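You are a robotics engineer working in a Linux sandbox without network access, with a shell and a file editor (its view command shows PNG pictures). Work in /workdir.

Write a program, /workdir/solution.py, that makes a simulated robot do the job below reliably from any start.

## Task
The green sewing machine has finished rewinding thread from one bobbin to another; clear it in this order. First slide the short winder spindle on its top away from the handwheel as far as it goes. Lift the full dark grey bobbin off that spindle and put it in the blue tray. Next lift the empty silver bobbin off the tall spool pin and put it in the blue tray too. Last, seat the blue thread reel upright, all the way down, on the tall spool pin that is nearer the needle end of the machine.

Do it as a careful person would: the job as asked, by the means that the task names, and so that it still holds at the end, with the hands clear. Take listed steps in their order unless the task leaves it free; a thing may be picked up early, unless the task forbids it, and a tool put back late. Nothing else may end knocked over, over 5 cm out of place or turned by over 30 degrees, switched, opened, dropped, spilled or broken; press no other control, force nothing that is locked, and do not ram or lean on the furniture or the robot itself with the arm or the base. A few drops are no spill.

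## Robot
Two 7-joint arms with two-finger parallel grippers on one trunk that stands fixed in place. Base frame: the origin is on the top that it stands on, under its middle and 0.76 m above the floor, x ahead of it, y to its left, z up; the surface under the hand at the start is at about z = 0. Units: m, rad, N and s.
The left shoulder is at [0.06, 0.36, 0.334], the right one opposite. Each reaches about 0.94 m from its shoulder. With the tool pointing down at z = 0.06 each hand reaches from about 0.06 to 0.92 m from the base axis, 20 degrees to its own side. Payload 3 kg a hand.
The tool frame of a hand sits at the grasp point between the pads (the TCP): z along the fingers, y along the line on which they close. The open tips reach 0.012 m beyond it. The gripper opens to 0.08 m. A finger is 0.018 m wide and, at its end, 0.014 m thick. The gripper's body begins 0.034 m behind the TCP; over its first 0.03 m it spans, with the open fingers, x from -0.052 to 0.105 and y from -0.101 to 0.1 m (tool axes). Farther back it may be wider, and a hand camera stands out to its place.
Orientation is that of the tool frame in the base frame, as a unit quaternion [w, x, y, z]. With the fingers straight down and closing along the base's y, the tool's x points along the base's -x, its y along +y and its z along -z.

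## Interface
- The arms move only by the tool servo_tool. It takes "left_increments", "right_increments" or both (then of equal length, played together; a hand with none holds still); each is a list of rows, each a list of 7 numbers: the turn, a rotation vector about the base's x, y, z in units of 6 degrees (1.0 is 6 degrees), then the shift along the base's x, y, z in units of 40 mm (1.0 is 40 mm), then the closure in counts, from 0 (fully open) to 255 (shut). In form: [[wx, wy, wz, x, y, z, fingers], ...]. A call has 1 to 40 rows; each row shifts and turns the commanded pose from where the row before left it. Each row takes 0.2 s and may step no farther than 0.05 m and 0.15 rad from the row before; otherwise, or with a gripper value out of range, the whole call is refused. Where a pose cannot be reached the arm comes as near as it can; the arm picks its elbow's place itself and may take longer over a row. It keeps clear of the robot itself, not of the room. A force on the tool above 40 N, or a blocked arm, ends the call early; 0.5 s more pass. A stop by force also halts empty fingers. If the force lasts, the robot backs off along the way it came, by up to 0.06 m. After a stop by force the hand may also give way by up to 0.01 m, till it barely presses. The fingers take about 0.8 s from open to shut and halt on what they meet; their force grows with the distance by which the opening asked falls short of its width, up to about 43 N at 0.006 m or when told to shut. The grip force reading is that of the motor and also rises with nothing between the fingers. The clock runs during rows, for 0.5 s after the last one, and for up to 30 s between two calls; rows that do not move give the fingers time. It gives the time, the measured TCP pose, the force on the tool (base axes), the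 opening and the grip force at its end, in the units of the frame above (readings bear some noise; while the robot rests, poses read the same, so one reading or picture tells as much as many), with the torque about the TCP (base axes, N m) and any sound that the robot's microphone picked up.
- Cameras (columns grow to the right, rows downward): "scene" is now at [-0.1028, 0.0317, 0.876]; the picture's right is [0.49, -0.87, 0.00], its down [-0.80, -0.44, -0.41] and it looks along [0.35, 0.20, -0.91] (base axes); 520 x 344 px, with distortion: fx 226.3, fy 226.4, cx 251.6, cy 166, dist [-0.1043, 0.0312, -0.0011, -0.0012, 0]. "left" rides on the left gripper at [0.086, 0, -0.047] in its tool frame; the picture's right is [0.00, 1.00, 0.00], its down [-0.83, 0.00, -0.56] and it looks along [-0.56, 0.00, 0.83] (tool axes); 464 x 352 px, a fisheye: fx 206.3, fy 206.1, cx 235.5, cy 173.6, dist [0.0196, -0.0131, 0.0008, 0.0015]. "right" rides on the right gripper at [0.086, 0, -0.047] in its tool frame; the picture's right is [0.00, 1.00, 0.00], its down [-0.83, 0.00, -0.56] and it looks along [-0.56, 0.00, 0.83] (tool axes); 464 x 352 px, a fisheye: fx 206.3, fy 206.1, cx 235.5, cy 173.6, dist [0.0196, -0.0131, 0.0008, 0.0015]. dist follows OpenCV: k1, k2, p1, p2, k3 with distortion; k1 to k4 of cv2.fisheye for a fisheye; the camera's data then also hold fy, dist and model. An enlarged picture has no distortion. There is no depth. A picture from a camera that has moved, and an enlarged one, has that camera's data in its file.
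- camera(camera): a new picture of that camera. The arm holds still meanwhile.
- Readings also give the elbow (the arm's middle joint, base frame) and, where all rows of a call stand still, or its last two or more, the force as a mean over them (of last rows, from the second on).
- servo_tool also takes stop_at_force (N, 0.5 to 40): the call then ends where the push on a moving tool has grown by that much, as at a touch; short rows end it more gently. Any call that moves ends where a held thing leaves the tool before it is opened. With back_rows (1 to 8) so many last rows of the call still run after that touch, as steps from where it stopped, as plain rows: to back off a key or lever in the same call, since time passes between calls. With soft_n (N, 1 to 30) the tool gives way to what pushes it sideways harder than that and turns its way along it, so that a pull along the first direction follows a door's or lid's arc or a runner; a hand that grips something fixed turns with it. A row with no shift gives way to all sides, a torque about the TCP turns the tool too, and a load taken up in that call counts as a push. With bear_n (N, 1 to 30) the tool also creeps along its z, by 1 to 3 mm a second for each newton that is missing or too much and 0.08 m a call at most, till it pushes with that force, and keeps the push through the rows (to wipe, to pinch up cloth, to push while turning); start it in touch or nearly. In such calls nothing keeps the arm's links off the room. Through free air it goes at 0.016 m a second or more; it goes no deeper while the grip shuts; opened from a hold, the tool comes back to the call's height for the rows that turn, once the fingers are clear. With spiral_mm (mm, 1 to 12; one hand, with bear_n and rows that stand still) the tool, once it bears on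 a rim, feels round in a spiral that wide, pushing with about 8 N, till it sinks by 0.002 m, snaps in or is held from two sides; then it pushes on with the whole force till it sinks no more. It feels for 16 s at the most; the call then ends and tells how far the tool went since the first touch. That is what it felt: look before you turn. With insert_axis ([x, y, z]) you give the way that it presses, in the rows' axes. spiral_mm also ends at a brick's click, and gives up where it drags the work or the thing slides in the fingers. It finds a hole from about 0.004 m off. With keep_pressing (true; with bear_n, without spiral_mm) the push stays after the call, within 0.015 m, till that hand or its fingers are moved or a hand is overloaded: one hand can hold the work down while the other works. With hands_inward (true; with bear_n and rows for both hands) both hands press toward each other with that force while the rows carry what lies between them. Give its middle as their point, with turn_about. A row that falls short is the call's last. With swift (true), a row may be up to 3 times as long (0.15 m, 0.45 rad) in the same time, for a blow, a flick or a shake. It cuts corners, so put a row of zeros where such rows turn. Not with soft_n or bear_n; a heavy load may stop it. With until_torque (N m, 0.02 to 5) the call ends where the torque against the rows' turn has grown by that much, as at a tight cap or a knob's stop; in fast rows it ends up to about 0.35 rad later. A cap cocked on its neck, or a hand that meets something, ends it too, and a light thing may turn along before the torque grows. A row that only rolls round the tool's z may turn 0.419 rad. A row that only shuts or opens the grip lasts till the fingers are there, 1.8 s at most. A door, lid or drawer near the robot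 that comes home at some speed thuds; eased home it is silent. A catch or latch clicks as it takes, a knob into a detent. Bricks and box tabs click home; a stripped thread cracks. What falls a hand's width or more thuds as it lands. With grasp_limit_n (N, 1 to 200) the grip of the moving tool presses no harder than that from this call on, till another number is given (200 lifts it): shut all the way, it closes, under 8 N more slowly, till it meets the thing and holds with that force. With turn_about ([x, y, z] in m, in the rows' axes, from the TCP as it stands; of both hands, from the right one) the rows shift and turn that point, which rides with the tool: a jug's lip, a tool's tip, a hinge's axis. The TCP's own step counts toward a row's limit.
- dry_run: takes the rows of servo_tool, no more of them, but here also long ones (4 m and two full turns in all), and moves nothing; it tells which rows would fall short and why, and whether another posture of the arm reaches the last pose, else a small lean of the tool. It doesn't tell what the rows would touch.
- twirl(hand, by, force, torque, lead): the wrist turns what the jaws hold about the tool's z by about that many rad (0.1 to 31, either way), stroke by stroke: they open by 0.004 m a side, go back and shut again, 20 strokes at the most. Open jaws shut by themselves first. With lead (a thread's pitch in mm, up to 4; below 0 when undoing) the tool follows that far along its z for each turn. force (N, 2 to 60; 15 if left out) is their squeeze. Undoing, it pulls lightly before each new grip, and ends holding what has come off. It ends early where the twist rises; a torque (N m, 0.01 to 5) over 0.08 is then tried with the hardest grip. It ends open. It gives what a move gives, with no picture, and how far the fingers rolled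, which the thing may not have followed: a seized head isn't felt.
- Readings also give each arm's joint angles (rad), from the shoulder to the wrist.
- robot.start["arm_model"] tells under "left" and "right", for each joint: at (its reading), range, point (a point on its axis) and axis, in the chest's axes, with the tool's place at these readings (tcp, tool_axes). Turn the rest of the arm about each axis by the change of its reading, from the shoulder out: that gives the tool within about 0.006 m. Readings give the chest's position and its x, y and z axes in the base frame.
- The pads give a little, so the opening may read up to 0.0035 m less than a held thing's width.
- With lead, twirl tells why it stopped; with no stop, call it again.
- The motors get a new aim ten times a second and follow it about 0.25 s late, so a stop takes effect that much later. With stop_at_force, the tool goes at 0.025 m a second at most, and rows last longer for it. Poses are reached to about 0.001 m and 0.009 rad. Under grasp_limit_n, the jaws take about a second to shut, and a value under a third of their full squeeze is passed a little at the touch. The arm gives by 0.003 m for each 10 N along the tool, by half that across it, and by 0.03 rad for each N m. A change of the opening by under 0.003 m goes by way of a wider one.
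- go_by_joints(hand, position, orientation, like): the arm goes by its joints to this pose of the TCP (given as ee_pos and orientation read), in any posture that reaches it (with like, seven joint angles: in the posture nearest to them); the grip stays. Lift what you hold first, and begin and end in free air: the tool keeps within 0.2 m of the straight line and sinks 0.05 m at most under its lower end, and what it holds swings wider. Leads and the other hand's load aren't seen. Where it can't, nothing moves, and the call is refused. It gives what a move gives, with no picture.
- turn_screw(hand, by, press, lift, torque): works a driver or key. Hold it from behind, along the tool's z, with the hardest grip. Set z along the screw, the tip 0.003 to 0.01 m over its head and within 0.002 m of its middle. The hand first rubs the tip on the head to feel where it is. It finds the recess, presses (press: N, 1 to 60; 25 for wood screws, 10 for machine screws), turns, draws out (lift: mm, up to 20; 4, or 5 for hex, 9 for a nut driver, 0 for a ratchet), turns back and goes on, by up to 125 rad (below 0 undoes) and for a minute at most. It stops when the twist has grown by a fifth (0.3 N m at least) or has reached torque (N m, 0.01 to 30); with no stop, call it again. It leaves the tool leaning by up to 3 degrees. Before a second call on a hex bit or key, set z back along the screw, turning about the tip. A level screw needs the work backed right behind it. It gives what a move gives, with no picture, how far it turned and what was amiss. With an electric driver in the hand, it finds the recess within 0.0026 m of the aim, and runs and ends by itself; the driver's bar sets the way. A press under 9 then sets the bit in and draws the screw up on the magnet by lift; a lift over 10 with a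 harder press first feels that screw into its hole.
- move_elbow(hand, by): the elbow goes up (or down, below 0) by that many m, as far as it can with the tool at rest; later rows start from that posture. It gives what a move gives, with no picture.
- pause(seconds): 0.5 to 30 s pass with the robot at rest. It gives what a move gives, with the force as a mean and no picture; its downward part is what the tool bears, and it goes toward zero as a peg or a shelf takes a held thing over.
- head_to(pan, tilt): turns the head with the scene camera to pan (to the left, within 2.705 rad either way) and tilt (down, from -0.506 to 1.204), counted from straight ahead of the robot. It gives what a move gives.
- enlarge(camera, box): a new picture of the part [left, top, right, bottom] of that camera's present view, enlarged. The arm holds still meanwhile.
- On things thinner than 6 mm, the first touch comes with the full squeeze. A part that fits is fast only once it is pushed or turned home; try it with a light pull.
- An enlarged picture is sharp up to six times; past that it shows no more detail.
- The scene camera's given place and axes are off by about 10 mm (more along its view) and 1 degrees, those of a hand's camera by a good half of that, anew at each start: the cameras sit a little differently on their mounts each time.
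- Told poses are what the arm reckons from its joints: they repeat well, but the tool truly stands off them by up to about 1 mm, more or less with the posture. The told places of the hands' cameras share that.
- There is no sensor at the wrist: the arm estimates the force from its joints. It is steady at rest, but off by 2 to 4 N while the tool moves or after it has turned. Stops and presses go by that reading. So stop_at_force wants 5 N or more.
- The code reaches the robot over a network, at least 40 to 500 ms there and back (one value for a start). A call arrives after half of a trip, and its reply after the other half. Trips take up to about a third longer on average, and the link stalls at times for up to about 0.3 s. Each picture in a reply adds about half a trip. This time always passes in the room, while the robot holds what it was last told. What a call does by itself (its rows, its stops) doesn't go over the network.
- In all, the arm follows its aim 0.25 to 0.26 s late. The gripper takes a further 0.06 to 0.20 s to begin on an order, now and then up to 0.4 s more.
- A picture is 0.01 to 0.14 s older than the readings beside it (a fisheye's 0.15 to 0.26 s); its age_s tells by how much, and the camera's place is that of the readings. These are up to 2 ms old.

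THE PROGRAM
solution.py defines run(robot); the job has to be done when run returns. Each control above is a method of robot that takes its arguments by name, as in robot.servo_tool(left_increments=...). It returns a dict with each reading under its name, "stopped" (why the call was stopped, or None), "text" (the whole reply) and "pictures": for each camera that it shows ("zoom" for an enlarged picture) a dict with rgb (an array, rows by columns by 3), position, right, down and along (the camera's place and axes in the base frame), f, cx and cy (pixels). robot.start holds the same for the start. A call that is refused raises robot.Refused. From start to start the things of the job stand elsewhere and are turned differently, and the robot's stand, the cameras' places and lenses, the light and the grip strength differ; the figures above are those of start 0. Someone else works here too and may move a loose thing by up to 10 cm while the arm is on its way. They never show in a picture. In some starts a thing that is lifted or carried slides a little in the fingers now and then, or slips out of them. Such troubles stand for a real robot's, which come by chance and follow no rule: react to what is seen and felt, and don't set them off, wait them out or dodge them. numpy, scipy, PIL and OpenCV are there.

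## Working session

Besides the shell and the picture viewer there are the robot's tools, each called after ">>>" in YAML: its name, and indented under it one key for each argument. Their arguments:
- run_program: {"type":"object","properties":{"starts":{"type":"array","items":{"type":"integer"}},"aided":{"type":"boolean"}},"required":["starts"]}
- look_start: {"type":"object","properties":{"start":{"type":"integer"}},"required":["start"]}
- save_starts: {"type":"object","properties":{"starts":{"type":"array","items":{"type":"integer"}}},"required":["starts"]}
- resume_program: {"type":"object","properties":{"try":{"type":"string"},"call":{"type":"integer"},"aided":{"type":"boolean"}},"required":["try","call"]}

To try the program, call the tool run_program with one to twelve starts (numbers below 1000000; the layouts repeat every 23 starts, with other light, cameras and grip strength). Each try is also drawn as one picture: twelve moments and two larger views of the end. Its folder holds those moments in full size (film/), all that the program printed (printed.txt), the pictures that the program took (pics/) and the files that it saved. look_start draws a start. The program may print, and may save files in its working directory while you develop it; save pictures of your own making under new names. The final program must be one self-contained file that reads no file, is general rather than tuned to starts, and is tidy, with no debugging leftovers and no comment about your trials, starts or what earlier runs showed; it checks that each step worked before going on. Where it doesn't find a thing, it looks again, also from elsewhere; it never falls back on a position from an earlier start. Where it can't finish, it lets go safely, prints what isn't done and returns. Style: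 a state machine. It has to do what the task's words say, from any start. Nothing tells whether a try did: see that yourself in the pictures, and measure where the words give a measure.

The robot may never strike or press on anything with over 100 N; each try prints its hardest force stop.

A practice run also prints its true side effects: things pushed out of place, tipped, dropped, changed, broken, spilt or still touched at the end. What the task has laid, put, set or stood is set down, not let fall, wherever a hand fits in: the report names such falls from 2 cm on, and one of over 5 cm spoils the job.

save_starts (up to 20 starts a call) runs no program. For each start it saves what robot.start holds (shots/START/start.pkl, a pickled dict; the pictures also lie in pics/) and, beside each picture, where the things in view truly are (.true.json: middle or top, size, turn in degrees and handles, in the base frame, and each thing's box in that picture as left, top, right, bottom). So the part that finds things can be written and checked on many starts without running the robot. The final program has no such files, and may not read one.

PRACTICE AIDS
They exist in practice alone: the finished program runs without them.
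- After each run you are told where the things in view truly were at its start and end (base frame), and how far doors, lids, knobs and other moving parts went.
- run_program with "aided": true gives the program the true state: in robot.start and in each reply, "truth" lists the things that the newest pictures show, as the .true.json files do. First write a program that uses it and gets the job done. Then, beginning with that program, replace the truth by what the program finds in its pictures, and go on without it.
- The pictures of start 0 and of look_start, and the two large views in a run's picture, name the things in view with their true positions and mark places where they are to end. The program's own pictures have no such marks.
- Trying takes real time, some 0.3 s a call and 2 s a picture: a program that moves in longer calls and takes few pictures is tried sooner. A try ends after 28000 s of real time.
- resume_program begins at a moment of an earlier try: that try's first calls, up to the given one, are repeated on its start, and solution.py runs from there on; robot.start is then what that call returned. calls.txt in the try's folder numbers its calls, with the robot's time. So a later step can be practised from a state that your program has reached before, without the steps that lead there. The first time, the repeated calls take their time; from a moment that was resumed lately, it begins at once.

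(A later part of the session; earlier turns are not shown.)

```bash
cd /workdir; cat src/a_head.py src/b_plan.py
```

```text
"""Clears the sewing machine after rewinding.

The winder spindle is slid to its stop, the full and the empty bobbin go into the tray, and the thread reel is
seated on the spool pin at the needle end. The job is a state machine (class Job); each state checks its result.
Lengths are in metres; a hand's attitude is given as a yaw and a lean in degrees (see attitude).
"""
from dataclasses import dataclass
from functools import cached_property

import cv2
import numpy as np
from scipy.optimize import least_squares
from scipy.spatial import cKDTree
from scipy.spatial.distance import cdist
from scipy.spatial.transform import Rotation

UP = np.array([0.0, 0.0, 1.0])

# The machine, in its own frame: the origin on the table under the spool pin at the needle end, x toward its back,
# y from the handwheel toward the needle.
DECK_Z = 0.278
SEAT_Z = 0.279
SEAT_RADIUS = 0.011
PIN_TOP_Z = 0.343
PIN_RADIUS = 0.00275
NEEDLE_PIN = np.array([0.0, 0.0, 0.0])
WHEEL_PIN = np.array([0.006, -0.124, 0.0])
WINDER_ENGAGED = np.array([-0.028, -0.173, 0.0])
WINDER_TRAVEL = 0.011
WINDER_SEAT_Z = 0.281
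MACHINE_BOXES = [
    ((-0.096, -0.218, 0.000), (0.050, -0.045, 0.066)),  # base
    ((-0.078, -0.045, 0.000), (0.032, 0.110, 0.024)),  # foot plate
    ((-0.063, -0.070, 0.000), (0.030, 0.160, 0.068)),  # free arm
    ((-0.074, -0.206, 0.000), (0.028, -0.058, 0.282)),  # pillar
    ((-0.074, -0.060, 0.185), (0.028, 0.187, 0.282)),  # upper arm
    ((-0.074, -0.008, 0.140), (0.028, 0.187, 0.200)),  # head
    ((-0.055, 0.050, 0.060), (0.060, 0.140, 0.160)),  # needle and presser foot
    ((-0.100, -0.196, 0.090), (-0.070, -0.095, 0.170)),  # lower controls
    ((-0.086, -0.140, 0.190), (-0.070, 0.120, 0.270)),  # upper controls
    ((-0.058, -0.228, 0.180), (0.018, -0.200, 0.258)),  # handwheel
    ((-0.045, 0.060, 0.270), (0.010, 0.120, 0.302)),  # thread guides
    ((0.000, -0.250, 0.000), (0.042, -0.210, 0.050)),  # plug
]

BOBBIN_RADIUS = 0.0102
BOBBIN_HEIGHT = 0.012
REEL_RADIUS = 0.0146
REEL_HEIGHT = 0.056
REEL_FLANGE = 0.0027
REEL_THREAD_RADIUS = 0.0134
REEL_HOLE_RADIUS = 0.0034
REEL_LYING_Z = 0.0135
TRAY_HALF = np.array([0.0426, 0.06])
TRAY_FLOOR_HALF = np.array([0.036, 0.053])
TRAY_FLOOR_Z = 0.003
TRAY_RIM_Z = 0.022
TRAY_BOX = np.r_[-TRAY_HALF, 0.0], np.r_[TRAY_HALF, TRAY_RIM_Z]

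GRIP_N = 35


class Setback(Exception):
    """A step did not work out; the text says what was seen or felt."""


class Refusal(Setback):
    """The robot refused a call and did not move."""


def unit(v):
    return v / np.linalg.norm(v, axis=-1, keepdims=True)


def at_height(point, z):
    return np.array([point[0], point[1], z])


def attitude(yaw, lean):
    """Tool axes with the jaws closing level. At yaw 0 they close along y and the hand leans toward +x,
    its camera uppermost."""
    angles = np.stack(np.broadcast_arrays(yaw, lean), axis=-1)
    return Rotation.from_euler("ZY", angles, degrees=True).as_matrix() @ np.diag([-1.0, 1.0, -1.0])


@dataclass
class Frame:
    """Where a thing stands on the table: an origin and a turn about z in degrees."""
    x: float
    y: float
    yaw: float

    @property
    def axes(self):
        c, s = np.cos(np.radians(self.yaw)), np.sin(np.radians(self.yaw))
        return np.array([[c, -s, 0.0], [s, c, 0.0], [0.0, 0.0, 1.0]])

    def outward(self, points):
        return np.asarray(points) @ self.axes.T + (self.x, self.y, 0.0)

    def inward(self, points):
        return (np.asarray(points) - (self.x, self.y, 0.0)) @ self.axes


@dataclass
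class Reel:
    middle: np.ndarray
    axis: np.ndarray

    @property
    def upright(self):
        return self.axis[2] > 0.7

    @property
    def foot(self):
        return self.middle - REEL_HEIGHT / 2 * self.axis


# ---------------------------------------------------------------- the robot's shape, and ways round the things

# Balls that cover the right arm's links: link, place from the shoulder at zero joint angles, radius.
LINK_BALLS = np.array([
    (1, 0, -.075, 0, .058), (1, 0, -.03, 0, .058), (1, 0, -.03, -.07, .06), (1, 0, 0, -.12, .06),
    (1, 0, 0, -.17, .06), (2, 0, .03, 0, .058), (2, 0, .075, 0, .058), (2, 0, .04, .07, .06), (2, 0, 0, .12, .06),
    (2, 0, 0, .17, .06), (3, 0, 0, .216, .06), (3, .02, .01, .256, .06), (3, .0825, .06, .316, .055),
    (3, .0825, .02, .316, .055), (4, .0825, -.02, .316, .055), (4, .0825, -.06, .316, .055),
    (4, .01, -.01, .376, .058), (4, 0, 0, .411, .058), (5, 0, 0, .48, .058), (5, 0, .04, .52, .045),
    (5, 0, .075, .56, .036), (5, 0, .085, .6, .036), (5, 0, .09, .645, .042), (5, 0, .08, .7, .054),
    (5, 0, .04, .7, .052), (6, 0, -.005, .7, .052), (6, -.045, 0, .69, .052), (6, -.088, 0, .665, .048),
    (6, -.088, 0, .71, .048), (6, -.088, 0, .745, .047), (7, -.088, 0, .775, .047)])
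# Balls that cover the hand without its fingers, in the tool frame: body, wrist, cable, camera, rear box.
HAND_BALLS = np.array(
    [(0, y, -.052, .018) for y in np.linspace(-.084, .084, 9)]
    + [(0, y, -.088, .023) for y in np.linspace(-.08, .08, 7)]
    + [(0, side * .066, -.126, .025) for side in (-1, 1)] + [(0, side * .09, -.115, .015) for side in (-1, 1)]
    + [(0, 0, -.105, .034), (.093, 0, -.058, .02), (.065, 0, -.08, .012)]
    + [(-.04, y, z, .017) for y in (-.01, .01) for z in (-.065, -.087)])
# Space left to the other things on the table (machine frame), and to all things until the machine is found.
CLUTTER_BOXES = [((-0.27, -1.2, 0.0), (0.5, -0.68, 0.2)), ((0.16, -0.68, 0.0), (0.5, -0.29, 0.14)),
                 ((0.02, 0.22, 0.0), (0.5, 1.0, 0.11)), ((-0.5, 0.4, 0.0), (0.02, 1.0, 0.1)),
                 ((-0.25, -0.74, 0.0), (0.07, -0.45, 0.012))]
UNSEEN_BOX = ((0.2, -1.0, 0.0), (1.0, 1.0, 0.37))
JOINT_MARGIN = 0.1
ROOMY = 0.025
JOINT_MOVE_GAPS = np.array([0.03, 0.03, 0.015])


def length(vectors):
    return np.sqrt(np.einsum("...i,...i", vectors, vectors))


def box_distance(points, low, high):
    return length(points - np.clip(points, low, high))


def rod_distance(points, start, end):
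    span = np.subtract(end, start)
    along = np.clip((points - start) @ span / (span @ span), 0.0, 1.0)
    return length(points - start - along[..., None] * span)


def balls_distance(points, centres, radii):
    return (cdist(points.reshape(-1, 3), centres) - radii).min(axis=1).reshape(points.shape[:-1])


class Chain:
    """Kinematics of one arm. Every method takes a batch of postures."""

    def __init__(self, start, side):
        model = start["arm_model"][side]
        chest, axes = np.array(start["chest position"]), np.array(start["chest axes"])
        self.rest = np.array(model["at"])
        self.low, self.high = np.array(model["range"]).T
        self.points = np.array(model["point"]) @ axes + chest
        self.axes = unit(np.array(model["axis"]) @ axes)
        self.tcp = np.array(model["tcp"]) @ axes + chest
        self.tool = Rotation.from_matrix((np.array(model["tool_axes"]) @ axes).T).as_matrix()
        self.shoulder = self.points[0]
        self.crosses = np.cross(np.eye(3), self.axes[:, None, :])
        self.ball_link = LINK_BALLS[:, 0].astype(int) - 1
        upright = LINK_BALLS[:, 1:4] * (1, -1 if side == "left" else 1, 1) + self.shoulder
        turns, shifts = self.links(np.zeros((1, 7)))
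        self.ball_rest = np.einsum("kji,kj->ki", turns[0, self.ball_link], upright - shifts[0, self.ball_link])

    def links(self, q):
        """How far each link has turned and shifted from where the model has it."""
        turns, shifts = np.empty((len(q), 7, 3, 3)), np.empty((len(q), 7, 3))
        turn, shift = np.eye(3)[None], np.zeros((1, 3))
        for i, cross in enumerate(self.crosses):
            angle = (q[:, i] - self.rest[i])[:, None, None]
            joint = np.eye(3) + np.sin(angle) * cross + (1 - np.cos(angle)) * (cross @ cross)
            shift = shift + (turn @ (self.points[i] - joint @ self.points[i])[..., None])[..., 0]
            turn = turn @ joint
            turns[:, i], shifts[:, i] = turn, shift
        return turns, shifts

    def tool_pose(self, q):
        turns, shifts = self.links(q)
        return turns[:, 6] @ self.tcp + shifts[:, 6], turns[:, 6] @ self.tool

    def solve(self, q, position, axes, steps, bounded=False):
        """Least-norm steps toward a tool pose, as the servo takes them. Gives the postures and which arrived."""
        for step in range(steps + 1):
            turns, shifts = self.links(q)
            tcp = turns[:, 6] @ self.tcp + shifts[:, 6]
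            twist = Rotation.from_matrix(axes @ np.swapaxes(turns[:, 6] @ self.tool, 1, 2)).as_rotvec()
            error = np.hstack([position - tcp, twist])
            if step == steps:
                break
            joint_axes = (turns @ self.axes[..., None])[..., 0]
            joint_points = (turns @ self.points[..., None])[..., 0] + shifts
            jacobian = np.concatenate([np.cross(joint_axes, tcp[:, None] - joint_points), joint_axes], axis=2)
            pull = np.linalg.solve(np.swapaxes(jacobian, 1, 2) @ jacobian + 1e-4 * np.eye(6), error[..., None])
            q = q + np.clip((jacobian @ pull)[..., 0], -0.5, 0.5)
            if bounded:
                q = np.clip(q, self.low + JOINT_MARGIN, self.high - JOINT_MARGIN)
        return q, np.abs(error * (1, 1, 1, 0.2, 0.2, 0.2)).max(axis=1) < 0.001

    def slack(self, q):
        return np.minimum(q - self.low, self.high - q).min(axis=1)

    def balls(self, q, tool_balls):
        """Centres and radii of the balls of the links, followed by those that ride with the tool."""
        turns, shifts = self.links(q)
        links = (turns[:, self.ball_link] @ self.ball_rest[..., None])[..., 0] + shifts[:, self.ball_link]
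        tcp = turns[:, 6] @ self.tcp + shifts[:, 6]
        riding = tool_balls[:, :3] @ np.swapaxes(turns[:, 6] @ self.tool, 1, 2) + tcp[:, None]
        return np.concatenate([links, riding], axis=1), np.r_[LINK_BALLS[:, 4], tool_balls[:, 3]]


def finger_balls(opening, shortened=0.0):
    return np.array([(0, side * (opening / 2 + out), z - shortened, radius) for side in (-1, 1)
                     for out, z, radius in ((0.007, 0.003, 0.012), (0.01, -0.01, 0.012), (0.017, -0.025, 0.014))])


@dataclass
class Reach:
    """A way to work at a place: the hand's attitude there, the posture above it, and the room on the way down."""
    place: np.ndarray
    yaw: float
    lean: float
    rise: float
    entry: np.ndarray
    room: float

    @property
    def axes(self):
        return attitude(self.yaw, self.lean)


def choices(places, yaws, leans):
    """Every combination of a TCP place, a yaw and a lean, as rows of five numbers."""
    return np.array([(*place, yaw, lean) for place in np.atleast_2d(places) for yaw in yaws for lean in leans])


class Planner:
    """Finds postures and joint paths for one arm that keep clear of the robot and of the things known."""

    def __init__(self, chain, tool_balls, other_chain, other_balls, machine, tray, reel):
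        self.chain, self.tool_balls = chain, np.vstack([HAND_BALLS, tool_balls])
        self.feet = [at_height(c.shoulder, 0.0) for c in (chain, other_chain)]
        self.other_balls, self.machine, self.tray, self.reel = other_balls, machine, tray, reel
        self.random = np.random.default_rng()

    def gaps(self, q):
        """For each posture, the room left by the table, by the things on it, and by the robot itself.
        The last is also negative near a joint's end."""
        centres, radii = self.chain.balls(q, self.tool_balls)
        elbow, wrist = np.searchsorted(self.chain.ball_link, (2, 4))
        points, sizes = centres[:, elbow:], radii[elbow:]
        own_shoulder = np.min([length(centres[:, wrist:] - centres[:, i, None]) - radii[i] - 0.005
                               for i in range(elbow)], axis=0)
        robot = [box_distance(points, (-0.14, -0.035, 0.06), (0.072, 0.035, 0.115)),
                 rod_distance(points, (0, 0, 0), (0, 0, 0.03)) - 0.056,
                 rod_distance(points, (0.005, 0, 0.11), (-0.135, 0, 0.87)) - 0.026,
                 length(points - (-0.12, 0, 0.9)) - 0.11,
                 balls_distance(points, *self.other_balls) - 0.018]
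        for foot in self.feet:
            robot.append(box_distance(points - foot, (-0.155, -0.096, 0.0), (0.03, 0.096, 0.022)))
            robot.append(box_distance(points - foot, (-0.135, -0.072, 0.0), (0.0, 0.072, 0.1)))
            robot.append(rod_distance(points - foot, (0, 0, -0.05), (0, 0, 0.17)) - 0.093)
        if self.machine:
            local = self.machine.inward(points)
            things = [box_distance(local, low, high) for low, high in MACHINE_BOXES + CLUTTER_BOXES]
            things += [rod_distance(local, pin, pin + PIN_TOP_Z * UP) for pin in (NEEDLE_PIN, WHEEL_PIN)]
        else:
            things = [box_distance(points, *UNSEEN_BOX)]
        if self.tray:
            things.append(box_distance(self.tray.inward(points), *TRAY_BOX))
        if self.reel:
            ends = [self.reel.middle + side * (REEL_HEIGHT / 2 - 0.008) * self.reel.axis for side in (-1, 1)]
            things.append(rod_distance(points, *ends) - REEL_RADIUS - 0.003)
        return np.c_[2 * (points[..., 2] - sizes).min(axis=1) - 0.02,
                     (np.min(things, axis=0) - sizes).min(axis=1),
                     np.min([(np.min(robot, axis=0) - sizes).min(axis=1),
                             (own_shoulder - radii[wrist:]).min(axis=1),
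                             0.2 * (self.chain.slack(q) - JOINT_MARGIN / 2)], axis=0)]

    def follow(self, q, position, axes, way):
        """The postures in which a straight servo move by `way` ends, and the least gaps along it."""
        gaps = self.gaps(q)
        steps = max(1, int(np.ceil(np.linalg.norm(way) / 0.02)))
        for share in np.linspace(0, 1, steps + 1)[1:]:
            q, arrived = self.chain.solve(q, position + share * way, axes, 2)
            gaps = np.minimum(gaps, np.where(arrived[:, None], self.gaps(q), -1.0))
        return q, gaps

    def reaches(self, now, options, rise, bonus=0.0, play=0.0):
        """Ways to come straight down by `rise` to one of the options (see choices), the best first.
        Random postures are tried, and the best of them varied, in yaw and lean too by about `play`."""
        chain, random = self.chain, self.random
        count = int(np.clip(8 * len(options), 200, 1800))
        tried = np.c_[options, np.broadcast_to(bonus, len(options))][random.integers(len(options), size=count)]
        q = random.uniform((-0.6, -0.7, -1.0, 1.4, -2.4, 0.2, -3.3), (2.0, 0.9, 1.2, 2.8, 2.4, 2.2, 1.8), (count, 7))
        q[::3, :6] = now[:6]
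        kept = np.empty((0, 22))
        for search in range(8 if play else 5):
            places, axes = tried[:, :3], attitude(tried[:, 3], tried[:, 4])
            q, good = chain.solve(q, places, axes, 14 if search == 0 else 6, bounded=True)
            good &= (self.gaps(q).min(axis=1) > -0.015) & (q[:, 1] > -1.0) & (np.abs(q[:, 2]) < 1.6)
            if good.any():
                entry, gaps = self.follow(q[good], places[good], axes[good], rise * UP)
                room = gaps.min(axis=1)
                merit = (np.minimum(room, ROOMY) + 0.5 * np.minimum(gaps[:, 1], ROOMY) + tried[good, 5]
                         + 0.01 * np.minimum(chain.slack(q[good]), 0.5) - 0.003 * length(entry - now))
                kept = np.vstack([kept, np.c_[merit, room, tried[good], q[good], entry]])
                kept = kept[np.argsort(-kept[:, 0])]
                _, firsts = np.unique(np.round(kept[:, 8:15] / 0.3), axis=0, return_index=True)
                kept = kept[np.sort(firsts)[:60]]
            if not len(kept):
                return []
            parents = kept[(len(kept) * random.random(count // 5) ** 2).astype(int)]
            tried, q = parents[:, 2:8], parents[:, 8:15] + random.normal(0, 0.25, (len(parents), 7))
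            tried[:, 3:5] += random.normal(0, play, (len(parents), 2))
            tried[:, 4] = np.clip(tried[:, 4], options[:, 4].min(), options[:, 4].max())
        return [Reach(row[2:5], row[5], row[6], rise, row[15:], row[1]) for row in kept]

    def way_up(self, q):
        """How far the hand should rise from this posture to have room for a joint move, and the posture there."""
        def worth(gaps):
            return np.minimum(gaps, JOINT_MOVE_GAPS + 0.003).sum()

        position, axes = self.chain.tool_pose(q[None])
        gaps = self.gaps(q[None])[0]
        best, least = (worth(gaps), 0.0, q), np.minimum(gaps, 0.008) - 0.004
        for height in np.arange(0.02, 0.29, 0.02):
            (q,), arrived = self.chain.solve(q[None], position + height * UP, axes, 3)
            gaps = self.gaps(q[None])[0]
            if not arrived[0] or (gaps < least).any():
                break
            if worth(gaps) > best[0] + 0.002:
                best = worth(gaps), height, q
        return best[1:]

    def free(self, start, end, margin):
        shares = np.linspace(0, 1, 2 + int(np.abs(end - start).max() / 0.02))[1:, None]
        return (self.gaps(start + shares * (end - start)) >= margin).all()

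    def margin(self, start, goal):
        return np.minimum(JOINT_MOVE_GAPS, self.gaps(np.array([start, goal])).min(axis=0) - 0.003)

    def path(self, start, goal):
        """Postures from start to goal, joined by straight joint moves that keep clear; None if none is found."""
        margin = self.margin(start, goal)
        if self.free(start, goal, margin):
            return [goal]
        trees = [[(start, None)], [(goal, None)]]
        low = np.maximum(np.minimum(start, goal) - 0.9, self.chain.low + JOINT_MARGIN)
        high = np.minimum(np.maximum(start, goal) + 0.9, self.chain.high - JOINT_MARGIN)
        for attempt in range(700):
            growing, other = trees[attempt % 2], trees[1 - attempt % 2]
            tip = self.grow(growing, self.random.uniform(low, high), margin, 1)
            met = tip and self.grow(other, tip[0], margin, 20)
            if met and np.allclose(met[0], tip[0]):
                halves = [[], []]
                for half, node in zip(halves, (met, tip) if attempt % 2 else (tip, met)):
                    while node:
                        half.append(node[0])
                        node = node[1]
                return self.shorten(halves[0][::-1] + halves[1][1:], margin)[1:]
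        return None

    def grow(self, tree, target, margin, steps):
        node = tree[np.argmin(np.linalg.norm([q for q, _ in tree] - target, axis=1))]
        newest = None
        for _ in range(steps):
            distance = np.linalg.norm(target - node[0])
            q = node[0] + (target - node[0]) * min(1.0, 0.35 / max(distance, 1e-9))
            if not self.free(node[0], q, margin):
                break
            newest = node = (q, node)
            tree.append(node)
            if distance <= 0.35:
                break
        return newest

    def shorten(self, path, margin):
        """Drops the corners that aren't needed and pulls the rest toward the straight way."""
        for _ in range(6):
            i = 0
            while i < len(path) - 2:
                j = next(j for j in range(len(path) - 1, i, -1) if j == i + 1 or self.free(path[i], path[j], margin))
                path = path[:i + 1] + path[j:]
                i += 1
            for i in range(1, len(path) - 1):
                for joints in list(np.eye(7)) + [np.ones(7)]:
                    q = path[i] + 0.4 * joints * ((path[i - 1] + path[i + 1]) / 2 - path[i])
                    if self.free(path[i - 1], q, margin) and self.free(q, path[i + 1], margin):
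                        path[i] = q
        return path
```

```bash
cd /workdir; cat src/c_robot.py src/d1_fit.py
```

```text
# ---------------------------------------------------------------- cameras and arms

class Picture:
    """A picture with the place of its camera; rows of `axes` are its right, its down and its line of sight.
    `hand` is the hand that stands in the way, if any: its position, axes and opening, and whether it holds a thing."""

    def __init__(self, data, position, axes, cast=np.zeros(3), hand=None):
        self.data, self.position, self.axes, self.cast, self.hand = data, position, axes, cast, hand
        self.size = np.array(np.shape(data["rgb"])[1::-1])

    @cached_property
    def tones(self):
        """For each pixel, in logarithms: its brightness, its green over red, and its blue over green."""
        smooth = cv2.GaussianBlur(np.asarray(self.data["rgb"], np.float32), (0, 0), 0.8)
        red, green, blue = np.moveaxis(np.log(smooth + 10), -1, 0)
        return (np.dstack([(red + green + blue) / 3, green - red, blue - green]) - self.cast).astype(np.float32)

    def colour_cast(self):
        """The tint of the bright, nearly grey parts of the picture, which are mostly the robot itself."""
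        tones = self.tones.reshape(-1, 3)
        pale = (tones[:, 0] > np.percentile(tones[:, 0], 60)) & (np.abs(tones[:, 1:]).max(axis=1) < 0.3)
        return np.median(tones[pale], axis=0) * (0, 1, 1) if pale.any() else np.zeros(3)

    def shows(self, points):
        pixels = self.pixels(points)
        shown = ((pixels > 1) & (pixels < self.size - 2)).all(axis=-1)
        if self.hand:
            position, axes, opening, loaded = self.hand
            eye, rays = (self.position - position) @ axes, (points - self.position) @ axes
            for face in (-0.01, 0.01):
                _, y, z = np.moveaxis(eye + rays * (face - eye[0]) / np.minimum(rays[..., :1], -1e-6), -1, 0)
                out = np.abs(y) - opening / 2
                finger = (z < 0.012 + 0.008 * loaded) & (out < 0.016 - 0.6 * np.minimum(z + 0.003, 0.0))
                shown &= ~(finger & (loaded | (out > -0.001))) & (z > -0.034)
        return shown

    def pixels(self, points):
        x, y, z = np.moveaxis((np.asarray(points) - self.position) @ self.axes.T, -1, 0)
        data, off_axis = self.data, np.maximum(np.hypot(x, y), 1e-9)
        if data.get("model") == "fisheye":
            angle = np.arctan2(off_axis, z)
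            scale = angle * np.polyval([*data["dist"][::-1], 1.0], angle ** 2) / off_axis
            x, y = x * scale, y * scale
        else:
            z = np.maximum(z, 0.4 * off_axis)
            x, y = x / z, y / z
            if "dist" in data:
                k1, k2, p1, p2, k3 = data["dist"]
                square = x * x + y * y
                scale = np.polyval([k3, k2, k1, 1.0], square)
                x, y = (x * scale + 2 * p1 * x * y + p2 * (square + 2 * x * x),
                        y * scale + 2 * p2 * x * y + p1 * (square + 2 * y * y))
        return np.stack([data["f"] * x + data["cx"], data.get("fy", data["f"]) * y + data["cy"]], axis=-1)


class Link:
    """The robot, with its newest readings."""

    def __init__(self, robot):
        self.robot, self.readings = robot, dict(robot.start)

    def call(self, name, **arguments):
        try:
            reply = getattr(self.robot, name)(**arguments)
        except self.robot.Refused as refusal:
            raise Refusal(f"{name} was refused: {refusal}") from None
        self.readings.update(reply)
        return reply


class Camera:
    """One camera. `error` is how it sits off its told place: a turn and a shift in its own axes."""

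    def __init__(self, link, name):
        self.link, self.name, self.error, self.calibrated = link, name, np.zeros(6), False
        self.lens = link.readings["pictures"][name]
        self.cast = Picture(self.lens, *self.told(self.lens)).colour_cast()

    @staticmethod
    def told(data):
        return np.array(data["position"]), np.array([data["right"], data["down"], data["along"]])

    def place(self):
        return self.told(self.lens)

    def corrected(self, position, axes):
        return position + self.error[3:] @ axes, Rotation.from_rotvec(self.error[:3]).as_matrix() @ axes

    def picture(self, data):
        return Picture(data, *self.corrected(*self.told(data)), self.cast)

    def wide(self):
        self.lens = self.link.call("camera", camera=self.name)["pictures"][self.name]
        return self.picture(self.lens)

    def zoom(self, point, span):
        """An enlarged picture that shows what lies within `span` of the point."""
        view = Picture(self.lens, *self.corrected(*self.place()))
        size = view.size
        half = np.clip(view.data["f"] * span / np.linalg.norm(point - view.position), size[0] / 12, size[1] / 2 - 1)
        half = half * size / size[1] if self.name == "scene" else np.array([half, half])
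        middle = np.clip(view.pixels(point), half, size - half)
        box = [int(edge) for edge in np.r_[middle - half, middle + half]]
        return self.picture(self.link.call("enlarge", camera=self.name, box=box)["pictures"]["zoom"])


class HandCamera(Camera):
    def __init__(self, arm):
        super().__init__(arm.link, arm.side)
        position, axes = self.told(self.lens)
        self.arm, self.mount, self.mount_axes = arm, (position - arm.position) @ arm.axes, axes @ arm.axes

    def place(self):
        return self.arm.position + self.arm.axes @ self.mount, self.mount_axes @ self.arm.axes.T

    def picture(self, data):
        picture, arm = super().picture(data), self.arm
        picture.hand = arm.position, arm.axes, arm.opening, bool(arm.load)
        return picture

    def close_up(self, point, span):
        """An enlarged picture for things that the hand doesn't hide, such as its own fingers and what they hold."""
        picture = self.zoom(point, span)
        picture.hand = None
        return picture


@dataclass
class Load:
    """A thing in the fingers. It can be set down when the hand has this lean; its foot is then `depth` under the TCP,
    or up to `slack` lower if it has slid. `doubtful` marks a grip that has proved a poor one."""
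    name: str
    radius: float
    lean: float
    depth: float
    slack: float = 0.012
    doubtful: bool = False

    @property
    def opening(self):
        """How wide the fingers open to take it or let it go."""
        return 2 * self.radius + 0.017

    @property
    def balls(self):
        down = -UP @ attitude(0, self.lean)
        return np.array([(*(drop * down), self.radius + 0.003)
                         for drop in np.linspace(0, self.depth + self.slack / 2 - self.radius, 3)])


class Arm:
    """An arm with its hand. `load` is what the fingers carry, if anything."""

    def __init__(self, link, side):
        self.link, self.side, self.closure, self.load = link, side, 0, None
        self.chain = Chain(link.readings, side)
        self.camera = HandCamera(self)

    def reading(self, name):
        return np.array(self.link.readings[f"{self.side}_{name}"])

    @property
    def position(self):
        return self.reading("ee_pos")

    @property
    def axes(self):
        return Rotation.from_quat(np.roll(self.reading("orientation"), -1)).as_matrix()

    @property
    def joints(self):
        return self.reading("joint angles")

    @property
    def opening(self):
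        return float(self.reading("gripper_width"))

    @property
    def riding(self):
        """Balls that cover the fingers and their load, in the tool frame."""
        return np.vstack([finger_balls(self.opening), *([self.load.balls] if self.load else [])])

    def increments(self, rows):
        return {f"{self.side}_increments": [[*map(float, np.degrees(row[:3]) / 6), *map(float, row[3:] / 0.04),
                                             self.closure] for row in rows]}

    def can_shift(self, way):
        reply = self.link.call("dry_run", **self.increments([np.r_[0, 0, 0, way / 16]] * 16))
        return "fall short" not in reply["text"]

    def servo(self, rows, **options):
        """Plays rows of a turn and a shift. Tells whether a touch ended them early."""
        reply = self.link.call("servo_tool", **self.increments(rows), **options)
        self.check_load()
        if any("out of reach" in key for key in reply):
            raise Setback(f"the {self.side} hand fell short of its aim")
        return bool(reply["stopped"])

    def check_load(self):
        if self.load and self.opening < 0.007:
            load, self.load = self.load, None
            raise Setback(f"the {load.name} is no longer between the fingers")

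    def shift(self, way, step=0.02, turn=np.zeros(3), **options):
        count = int(np.clip(np.ceil(max(np.linalg.norm(way) / step, np.linalg.norm(turn) / 0.08)), 1, 39))
        return self.servo([np.r_[turn, way] / count] * count + [np.zeros(6)], **options)

    def move(self, position, axes, step=0.02, **options):
        return self.shift(position - self.position, step, Rotation.from_matrix(axes @ self.axes.T).as_rotvec(),
                          **options)

    def glide(self, position, axes, step=0.02):
        """A straight move through what should be free air."""
        if self.move(position, axes, step):
            raise Setback(f"the {self.side} hand met something on its way")

    def open(self, width):
        self.load, self.closure = None, int(round(255 * (1 - width / 0.08)))
        self.servo([np.zeros(6)])

    def grip(self, radius):
        """Shuts the fingers. Tells whether they hold a thing of that radius."""
        self.closure = 255
        self.servo([np.zeros(6)], grasp_limit_n=GRIP_N)
        return -0.0052 < self.opening - 2 * radius < 0.0025

    def lift(self, load, height):
        self.load = load
        if self.shift(height * UP, 0.005, stop_at_force=15):
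            self.load = None
            raise Setback(f"the {load.name} does not come free")

    def set_down(self, reach, opening):
        """Lowers the load till it stands at the reach's place, lets go and rises."""
        self.glide(reach.place + (self.load.slack + 0.013) * UP, reach.axes, 0.01)
        for _ in range(3):
            self.shift((reach.place[2] - 0.009 - self.position[2]) * UP, 0.002, stop_at_force=6)
            if self.position[2] < reach.place[2] + 0.004:
                break
        if self.position[2] > reach.place[2] + self.load.slack:
            raise Setback(f"the {self.load.name} met something above its place")
        self.open(opening)
        self.shift(0.07 * UP, 0.01)

    def travel(self, goal):
        """A straight move of the joints toward the goal, as far as the tool's path is nearly straight too.
        Where that is refused, the servo covers a short piece of the way. Tells whether the goal was reached."""
        postures = np.linspace(self.joints, goal, 17)
        places, axes = self.chain.tool_pose(postures)
        ends = [end for end in range(1, 17) if rod_distance(places[:end], places[0], places[end] + 1e-6).max() < 0.04]
        # With the upper arm upright the first and third joints share an axis, and a pose doesn't fix their angles.
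        end = max(ends, key=lambda end: (end == 16 or abs(postures[end, 1]) > 0.12, end))
        try:
            reply = self.link.call("go_by_joints", hand=self.side, position=places[end].tolist(),
                                   orientation=np.roll(Rotation.from_matrix(axes[end]).as_quat(), 1).tolist(),
                                   like=postures[end].tolist())
        except Refusal:
            end = max(1, min(end, int(16 * 0.35 / np.abs(goal - self.joints).max())))
            self.glide(places[end], axes[end])
        else:
            self.check_load()
            if reply["stopped"]:
                raise Setback(f"the {self.side} arm was stopped: {reply['stopped']}")
        return end == 16


# ---------------------------------------------------------------- fitting outlines to pictures

# An outline is an array with a row for each of its points: the point, the direction in which the outline runs there,
# the step in tones (see Picture.tones) expected from its right to its left as the camera sees it, and 1 if the point
# should be in view. With a step of zeros any edge will do.
ANY_EDGE = np.zeros(3)
BRIGHTER, GREENER, BLUER = np.eye(3)
TONE_WEIGHTS = np.array([1.0, 1.5, 1.5], np.float32)
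FAINTEST_EDGE = 0.06


def ring(centre, radius, step=ANY_EDGE, count=48, axes=np.eye(3), arc=(0.0, 360.0)):
    """A circle round the third of the axes; seen from that side, its inside is on the left."""
    angles = np.radians(arc[0] + (np.arange(count) + 0.5) / count * (arc[1] - arc[0]))
    across, along = np.c_[np.cos(angles), np.sin(angles)], np.c_[-np.sin(angles), np.cos(angles)]
    return np.c_[centre + radius * across @ axes[:, :2].T, along @ axes[:, :2].T, np.tile([*step, 1], (count, 1))]


def line(start, end, step=ANY_EDGE, count=12):
    span = np.subtract(end, start)
    return np.c_[start + np.outer((np.arange(count) + 0.5) / count, span), np.tile([*unit(span), *step, 1], (count, 1))]


def rectangle(half, z, step):
    """The sides of a level rectangle without its corners; seen from above, its inside is on the left."""
    corners = np.c_[np.array([(-1, -1), (1, -1), (1, 1), (-1, 1)]) * half, np.full(4, z)]
    return np.vstack([line(0.9 * a + 0.1 * b, 0.1 * a + 0.9 * b, step, 22)
                      for a, b in zip(corners, np.roll(corners, -1, axis=0))])


def placed(outline, origin, axes=np.eye(3)):
    return np.c_[outline[:, :3] @ axes.T + origin, outline[:, 3:6] @ axes.T, outline[:, 6:]]


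def sample(image, pixels):
    flat = np.resize(pixels, (-(-pixels.size // 2048), 1024, 2)).astype(np.float32)
    values = cv2.remap(image, flat, None, cv2.INTER_LINEAR, borderMode=cv2.BORDER_REPLICATE)
    return values.reshape(-1, 3)[:pixels.size // 2].reshape(*pixels.shape[:-1], 3)


def traced(picture, outline, shifts=0.0):
    """The pixels of an outline, the normals toward its left, and which of its points are in view."""
    points = outline[:, :3] + shifts
    pixels = picture.pixels(points)
    along = unit(picture.pixels(points + 1e-4 * outline[:, 3:6]) - pixels + 1e-12)
    return pixels, along[..., ::-1] * (1, -1), picture.shows(points) & (outline[:, 9] > 0)


def edge_strength(tones, pixels, normals, steps, gap):
    """How strong an edge of the expected kind runs through each pixel; one that runs across counts against it."""
    def change(way):
        return (sample(tones, pixels + gap * way) - sample(tones, pixels - gap * way)) * TONE_WEIGHTS

    over, along = change(normals), change(normals[..., ::-1] * (1, -1))
    strength = np.where(steps.any(axis=-1), (over * steps).sum(axis=-1), np.linalg.norm(over, axis=-1))
    return np.maximum(strength - 0.7 * np.linalg.norm(along, axis=-1), 0.0)


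def likely_shifts(picture, outline, radius, count=3, plane=np.eye(3)[:2]):
    """Shifts of the outline within a plane, up to `radius`, at which the picture has edges like it; best first."""
    outline = outline[outline[:, 9] > 0]
    outline = outline[::1 + len(outline) // (130 if radius < 0.1 else 36)]
    middle = outline[:, :3].mean(axis=0)
    scale = max(np.linalg.norm(picture.pixels(middle + 0.001 * way) - picture.pixels(middle)) for way in plane) / 0.001
    blur = max(1.0, scale * min(radius / 28, np.ptp(outline[:, :3], axis=0).max() / 16))
    tones = cv2.GaussianBlur(picture.tones, (0, 0), 0.7 * blur)
    ticks = np.arange(-radius, radius, 1.2 * blur / scale)
    shifts = np.stack(np.meshgrid(ticks, ticks), axis=-1) @ plane
    score = np.zeros(shifts.shape[:2], np.float32)
    for row in range(len(ticks)):
        pixels, normals, shown = traced(picture, outline, shifts[row, :, None])
        strength = edge_strength(tones, pixels, normals, outline[:, 6:9], blur)
        score[row] = (shown * strength / (strength + 2 * FAINTEST_EDGE)).mean(axis=-1)
    peaks = score == cv2.dilate(score, np.ones((5, 5)))
    return shifts[peaks][np.argsort(-score[peaks])[:count]]


def edges_near(picture, outline, span):
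    """Which points of the outline have an edge within `span` pixels; where that edge is; and the normals there."""
    pixels, normals, shown = traced(picture, outline)
    offsets = np.arange(-span - 1, span + 1.01, 0.25)
    strength = edge_strength(picture.tones, pixels[:, None] + offsets[:, None] * normals[:, None],
                             np.repeat(normals[:, None], len(offsets), axis=1), outline[:, None, 6:9], 1.2)
    crests = (strength > FAINTEST_EDGE) & (strength >= cv2.dilate(strength, np.ones((1, 7))))
    crests &= (np.abs(offsets) <= span) & shown[:, None]
    appeal = crests * np.sqrt(strength) * np.exp(-0.5 * (offsets / span) ** 2)
    return crests.any(axis=1), pixels + offsets[appeal.argmax(axis=1), None] * normals, normals


def share_seen(picture, outline):
    """The share of the outline in view that has an edge under it. At least half of the outline counts as in view."""
    in_view = max(traced(picture, outline)[2].sum(), outline[:, 9].sum() / 2, 1)
    return edges_near(picture, outline, 1.5)[0].sum() / in_view


def fit(picture, shape, guesses, play, spans=(6, 4, 2.5, 2)):
    """Adjusts the numbers from which `shape` makes an outline, each by about its `play`, till the outline lies on
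    edges of the picture. Gives the numbers that come of the best guess, and the share of the outline seen there."""
    best = np.asarray(guesses[0], float), 0.0
    for guess in guesses:
        numbers = guess = np.asarray(guess, float)
        for span in spans:
            seen, targets, normals = edges_near(picture, shape(numbers), span)

            def misfit(trial):
                gaps = ((picture.pixels(shape(trial)[:, :3]) - targets) * normals).sum(axis=1)[seen]
                return np.r_[np.sign(gaps) * np.sqrt(np.log1p((4 * gaps / span) ** 2)), (trial - guess) / play]

            numbers = least_squares(misfit, numbers, x_scale=np.array(play), max_nfev=12).x
        best = max(best, (numbers, share_seen(picture, shape(numbers))), key=lambda result: result[1])
    return best


def locate(picture, outline, place, radius, rise_play=1e-5, count=3):
    """Finds an outline that keeps its turn, within `radius` of a place. Gives where, and the share seen."""
    guesses = place + likely_shifts(picture, placed(outline, place), radius, count)
    return fit(picture, lambda origin: placed(outline, origin), guesses, (0.003, 0.003, rise_play))


def patches(picture, colour, middle, radius, pitch):
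    """The patches of a colour on the level plane round `middle`, the largest first, as arrays of places."""
    ticks = np.arange(-radius, radius, pitch)
    points = middle + np.stack(np.meshgrid(ticks, ticks), axis=-1) @ np.eye(3)[:2]
    mask = colour(*np.moveaxis(sample(picture.tones, picture.pixels(points)), -1, 0)) & picture.shows(points)
    _, labels, stats, _ = cv2.connectedComponentsWithStats(
        cv2.morphologyEx(mask.astype(np.uint8), cv2.MORPH_OPEN, np.ones((3, 3))))
    return [points[labels == label] for label in 1 + np.argsort(-stats[1:, cv2.CC_STAT_AREA])[:6]]


def bounding_frame(patch):
    """The frame in the middle of the least rectangle round a patch, with its y along the longer side."""
    middle, size, angle = cv2.minAreaRect(patch[:, :2].astype(np.float32))
    return Frame(*middle, (angle + 90 * (size[0] > size[1]) + 90) % 180 - 90)


def fit_frame(picture, outline, frames, radius, size_play=1e-5):
    """Fits a thing that stands level, beginning within `radius` of each of the frames. `outline` gives its outline
    for an eye's place, both in the thing's own frame."""
    def shape(numbers):
        frame = Frame(*numbers[:3])
        return placed(outline(frame.inward(picture.position)), at_height(numbers, 0.0), numbers[3] * frame.axes)

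    starts = [np.array([frame.x, frame.y, frame.yaw, 1.0]) for frame in frames]
    guesses = [start + (*shift, 0.0) for start in starts for shift in likely_shifts(picture, shape(start), radius, 2)]
    numbers, seen = fit(picture, shape, guesses, (0.01, 0.01, 5.0, size_play), (12, 6, 4, 2.5, 2))
    return Frame(*numbers[:3]), seen
```

```bash
cd /workdir; cat src/d2_see.py
```

```text
# ---------------------------------------------------------------- what the things look like

# Edges of a finger that face the hand's camera: both ends (tool x, distance from the pad's face, tool z; in mm),
# and whether it is brighter on their left.
FINGER_EDGES = [((9, 9.2, 9.3), (9, 9.2, -4.5), 1), ((9, 14.2, 9), (9, 14.2, -4.5), 0),
                ((9, 1, 9.9), (9, 13.5, 9.9), 0), ((9, 0.5, -5.5), (9, 6.5, -5.5), 1),
                ((9, 16.4, -6.3), (9, 23.6, -19.3), 0), ((9, 8.5, -6.8), (9, 16.9, -20.5), 0),
                ((7, 8.1, -5.5), (-7, 8.1, -5.5), 1), ((-8.5, 0.5, -5.5), (-8.5, 6.5, -5.5), 0)]
FELT = ring(np.zeros(3), SEAT_RADIUS, -GREENER, 32)
DECK_MIDDLE = np.array([-0.024, -0.013, DECK_Z])
DECK_EDGES = [((-0.0668, 0.16), (-0.0668, -0.19), 30), ((-0.06, -0.196), (0.012, -0.196), 8),
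              ((0.019, -0.19), (0.019, 0.1), 26), ((0.008, 0.17), (-0.06, 0.17), 8)]
DECK = np.vstack([line((*start, 0.276), (*end, 0.276), GREENER, count) for start, end, count in DECK_EDGES]
                 + [placed(FELT, pin + SEAT_Z * UP) for pin in (WHEEL_PIN, NEEDLE_PIN)])
TRAY_RIM = rectangle(TRAY_HALF, TRAY_RIM_Z - 0.001, unit(GREENER + BLUER))
TRAY_FOOT = rectangle(TRAY_HALF - 0.003, 0.001, unit(GREENER + BLUER))
# The upper flange of a bobbin that lies flat: one of its six windows, and the whole of it.
BOBBIN_WINDOW = placed(np.vstack([ring(np.zeros(3), 0.0084, count=4, arc=(-20, 20)),
                                  ring(np.zeros(3), 0.0053, count=2, arc=(-14, 14)),
                                  line((0.0055, 0.0019, 0), (0.0074, 0.003, 0), count=2),
                                  line((0.0055, -0.0019, 0), (0.0074, -0.003, 0), count=2)]), BOBBIN_HEIGHT * UP)
BOBBIN_FLANGE = np.vstack([ring(BOBBIN_HEIGHT * UP, BOBBIN_RADIUS)]
                          + [placed(BOBBIN_WINDOW, np.zeros(3), Frame(0, 0, yaw).axes) for yaw in range(0, 360, 60)])


def machine_green(bright, green, blue):
    return (green > 0.14) & (blue < -0.06) & (blue > -0.5)


def tray_blue(bright, green, blue):
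    return (green > 0.08) & (green + blue > 0.24) & (blue > 0.05)


def thread_blue(bright, green, blue):
    return (blue > 0.2) & (blue > 0.75 * green) & (green > 0.05)


def mount_error(picture, position, axes, opening):
    """How a hand's camera sits off its told place (see Camera), from the fingers in its picture; None if unclear."""
    edges = [line(*(np.array(ends) / 1000 + (0, opening / 2, 0)) * (1, side, 1), side * step * BRIGHTER)
             for side in (1, -1) for *ends, step in FINGER_EDGES]
    fingers = placed(np.vstack(edges), position - picture.position, axes)

    def shape(error):
        turn = picture.axes.T @ Rotation.from_rotvec(error[:3]).as_matrix() @ picture.axes
        return placed(placed(fingers, -error[3:] @ picture.axes), picture.position, turn)

    starts = [np.r_[0, 0, 0, 0, 0, depth] for depth in np.arange(-0.015, 0.016, 0.006)]
    guesses = [start - np.r_[0, 0, 0, picture.axes @ shift] for start in starts
               for shift in likely_shifts(picture, shape(start), 0.018, 1, picture.axes[:2])]
    error, seen = fit(picture, shape, guesses, (0.002, 0.002, 0.01, 0.005, 0.005, 0.005))
    return error if seen > 0.55 else None


def find_machine(picture):
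    """Roughly the middle of the machine: that of the largest green patch."""
    found = patches(picture, machine_green, np.array([0.4, 0.0, 0.23]), 0.9, 0.006)
    return found[0].mean(axis=0) if found and len(found[0]) > 400 else None


def find_deck(picture, middle):
    """The machine's frame, from a picture taken above it. The spool pins tell its two ends apart."""
    found = patches(picture, machine_green, at_height(middle, DECK_Z), 0.35, 0.003)
    if not found:
        return None
    box = bounding_frame(found[0])
    turned = [Frame(box.x, box.y, yaw) for yaw in (box.yaw, box.yaw + 180)]
    frame, seen = fit_frame(picture, lambda eye: DECK, [Frame(*f.outward(-DECK_MIDDLE)[:2], f.yaw) for f in turned], 0.04)
    return frame if seen > 0.5 else None


def tray_outline(eye):
    """On each side the rim or the foot, whichever the eye sees farther out."""
    rim_cast = eye + (TRAY_RIM[:, :3] - eye) * (eye[2] / (eye[2] - TRAY_RIM[:, 2:3]))
    outward = np.cross(TRAY_RIM[:, 3:6], UP)
    return np.where(((rim_cast - TRAY_FOOT[:, :3]) * outward).sum(axis=1, keepdims=True) > 0, TRAY_RIM, TRAY_FOOT)


def find_tray(picture, middle, radius, expected=None):
    """The tray's frame. Of a tray that is where it was expected, less has to be in view."""
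    if expected:
        frame, seen = fit_frame(picture, tray_outline, [expected], 0.012, 0.01)
        if seen > 0.4:
            return frame
    for patch in patches(picture, tray_blue, at_height(middle, TRAY_RIM_Z), radius, 0.002)[:3]:
        box = bounding_frame(patch)
        frame, seen = fit_frame(picture, tray_outline, [box, Frame(box.x, box.y, box.yaw % 180 - 90)], 0.04, 0.015)
        if seen > 0.6:
            return frame
    return None


def tray_contents(picture, tray):
    """Places in the tray's frame, 1 mm apart, at which something covers its blue floor."""
    ticks = [np.arange(0.003 - half, half - 0.002, 0.001) for half in TRAY_FLOOR_HALF]
    places = np.stack([*np.meshgrid(*ticks), np.full((len(ticks[1]), len(ticks[0])), 0.012)], axis=-1)
    blueness = sample(picture.tones, picture.pixels(tray.outward(places)))[..., 1:].sum(axis=-1)
    covered = (blueness < 0.5 * np.percentile(blueness, 60)).astype(np.uint8)
    for operation in (cv2.MORPH_CLOSE, cv2.MORPH_OPEN):
        covered = cv2.morphologyEx(covered, operation, np.ones((5, 5)))
    return places[covered > 0][:, :2]


def bobbin_candidates(picture, foot, radius):
    """Places within `radius` of a place, and on its level, at which something round and grey may be a bobbin."""
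    rim = ring(foot + BOBBIN_HEIGHT * UP, BOBBIN_RADIUS, unit(BLUER - GREENER), 24)
    return foot + likely_shifts(picture, rim, radius, 20)


def find_bobbin(picture, foot, radius):
    """The foot of what looks most like a bobbin lying flat within `radius` of a place."""
    def shape(numbers):
        return placed(BOBBIN_FLANGE, at_height(numbers, foot[2]), Frame(*numbers).axes)

    guesses = [np.r_[(foot + shift)[:2], yaw] for yaw in range(0, 60, 15)
               for shift in likely_shifts(picture, shape(np.r_[foot[:2], yaw]), radius, 2)]
    numbers, seen = fit(picture, shape, guesses, (0.002, 0.002, 8.0), (4, 2.5, 2))
    return at_height(numbers, foot[2]) if seen > 0.38 else None


def shows_windows(picture, foot):
    """Tells a bobbin from other round things: the tones round its flange rise and fall six times."""
    circles = [ring(foot + BOBBIN_HEIGHT * UP, radius, count=72)[:, :3] for radius in (0.006, 0.0068, 0.0076)]
    tones = sample(picture.tones, picture.pixels(circles)).mean(axis=0) * TONE_WEIGHTS
    power = (np.abs(np.fft.rfft(tones, axis=0)) ** 2).sum(axis=1)
    return power[6] > 0.45 * power[3:].sum()


def find_felt(picture, place):
    """The middle of the felt disc round a spool pin that stands near the given place."""
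    middle, seen = locate(picture, FELT, at_height(place, SEAT_Z), 0.012)
    return middle if seen > 0.55 else None


def tilted(tilt):
    return Rotation.from_rotvec([*tilt, 0.0]).apply(UP)


def reel_outline(top, axis, eye):
    """A reel as it is seen from the side of its top. Its first 72 points are those of the top flange and the hole."""
    view = eye - top
    aside = view - (view @ axis) * axis + 1e-9
    axes = np.c_[unit(aside), np.cross(axis, unit(aside)), axis]
    foot = top - REEL_HEIGHT * axis
    near = [ring(top, REEL_RADIUS, count=24, axes=axes, arc=(90, 270)),
            ring(top - REEL_FLANGE * axis, REEL_RADIUS, count=24, axes=axes, arc=(-90, 90)),
            ring(top, REEL_HOLE_RADIUS, -BRIGHTER, 24, axes)]
    far = np.vstack([ring(foot, REEL_RADIUS, count=20, axes=axes, arc=(-80, 80)),
                     ring(foot + REEL_FLANGE * axis, REEL_THREAD_RADIUS, -BRIGHTER, 20, axes, (-70, 70))])
    toward = eye - far[:, :3]
    crossing = far[:, :3] + toward * ((top - REEL_FLANGE * axis - far[:, :3]) @ axis / (toward @ axis))[:, None]
    far[:, 9] = np.linalg.norm(crossing - top + REEL_FLANGE * axis, axis=1) > REEL_RADIUS + 0.0005
    return np.vstack([*near, far])


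def lying_reel_outline(middle, yaw, eye):
    """A reel that lies along the given direction: both sides of its thread, and where that ends in view, which is at
    a flange's rim or at its inner face."""
    axis = Frame(0, 0, yaw).axes[:, 0]
    along, half = (eye - middle) @ axis, REEL_HEIGHT / 2 - REEL_FLANGE
    toward = unit(eye - middle - along * axis)
    axes = np.c_[toward, np.cross(axis, toward), axis]
    end, side = half * axis, REEL_THREAD_RADIUS * axes[:, 1]
    return np.vstack([part for sign in (1, -1) for part in (
        line(middle + sign * (side + 0.75 * end), middle + sign * (side - 0.75 * end), -BLUER, 16),
        ring(middle + sign * end, REEL_RADIUS if sign * along > half else REEL_THREAD_RADIUS, sign * BRIGHTER, 16,
             axes, (-60, 60)))])


def reel_candidates(picture, middle, radius):
    """Places within `radius` at which the reel may be: round white tops, and patches of its thread's blue."""
    top = np.vstack([ring(at_height(middle, REEL_HEIGHT), REEL_RADIUS, BLUER, 24),
                     ring(at_height(middle, REEL_HEIGHT), REEL_HOLE_RADIUS, -BRIGHTER, 8)])
    tops = list(at_height(middle, REEL_HEIGHT / 2) + likely_shifts(picture, top, radius, 4))
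    blues = [patch.mean(axis=0) for patch in patches(picture, thread_blue, at_height(middle, REEL_RADIUS), radius, 0.002)
             if 40 < len(patch) < 700]
    return tops[:1] + blues[:3] + tops[1:]


def find_reel(picture, middle, radius, expect_lying=False):
    """The reel, standing or lying within `radius` of a place. Of one that is expected to lie, less has to fit."""
    def standing(place):
        return reel_outline(at_height(place, REEL_HEIGHT), UP, picture.position)

    def lying(numbers):
        return lying_reel_outline(numbers[:3], numbers[3], picture.position)

    guesses = (middle + likely_shifts(picture, standing(middle)[:72], radius))[:, :2]
    place, seen = fit(picture, standing, guesses, (0.003, 0.003))
    stands = share_seen(picture, standing(place)[:48]) > 0.6 and share_seen(picture, standing(place)[48:72]) > 0.5
    if not stands or seen < 0.65:
        for patch in patches(picture, thread_blue, at_height(middle, REEL_LYING_Z), radius + 0.03, 0.001)[:2]:
            box = bounding_frame(patch)
            guess = np.r_[box.x, box.y, REEL_LYING_Z, box.yaw + 90]
            guesses = [guess + (*shift, 0.0) for shift in likely_shifts(picture, lying(guess), 0.02)]
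            numbers, seen = fit(picture, lying, guesses, (0.005, 0.005, 0.001, 10.0), (12, 6, 4, 2.5))
            if seen > (0.5 if expect_lying else 0.7):
                return Reel(numbers[:3], Frame(0, 0, numbers[3]).axes[:, 0])
    return Reel(at_height(place, REEL_HEIGHT / 2), UP) if stands else None


def find_held_reel(picture, top):
    """A reel that is about upright, with its top at the given place or slid down from it."""
    def shape(numbers):
        return reel_outline(numbers[:3], tilted(numbers[3:]), picture.position)

    def end(top):
        return shape(np.r_[top, 0, 0])[:72]

    starts = top + np.outer(np.arange(-0.036, 0.005, 0.004), UP)
    top, seen = fit(picture, end, [start + likely_shifts(picture, end(start), 0.012, 1)[0] for start in starts],
                    [0.004] * 3)
    if seen < 0.5:
        return None
    guesses = [np.r_[top, 0, 0]] + [np.r_[top, tilt * picture.axes[0, :2]] for tilt in np.arange(-0.3, 0.31, 0.04)]
    guesses.sort(key=lambda guess: -edges_near(picture, shape(guess)[72:], 4)[0].sum())
    numbers, seen = fit(picture, shape, guesses[:3], (0.002, 0.002, 0.002, 0.04, 0.04))
    axis = tilted(numbers[3:])
    return Reel(numbers[:3] - REEL_HEIGHT / 2 * axis, axis) if seen > 0.6 else None


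def reel_height_on_pin(picture, pin):
    """How far above its seat a reel is on the spool pin with this foot; None if no reel is seen on it."""
    rim = ring(np.zeros(3), REEL_RADIUS)
    fits = [locate(picture, rim, at_height(pin, SEAT_Z + REEL_HEIGHT + rise), 0.006, 0.01, 2)
            for rise in (0.0, 0.012, 0.024, 0.036, 0.048)]
    top, seen = max((result for result in fits if np.linalg.norm((result[0] - pin)[:2]) < 0.006),
                    key=lambda result: result[1], default=(None, 0.0))
    return top[2] - SEAT_Z - REEL_HEIGHT if seen > 0.7 else None
```

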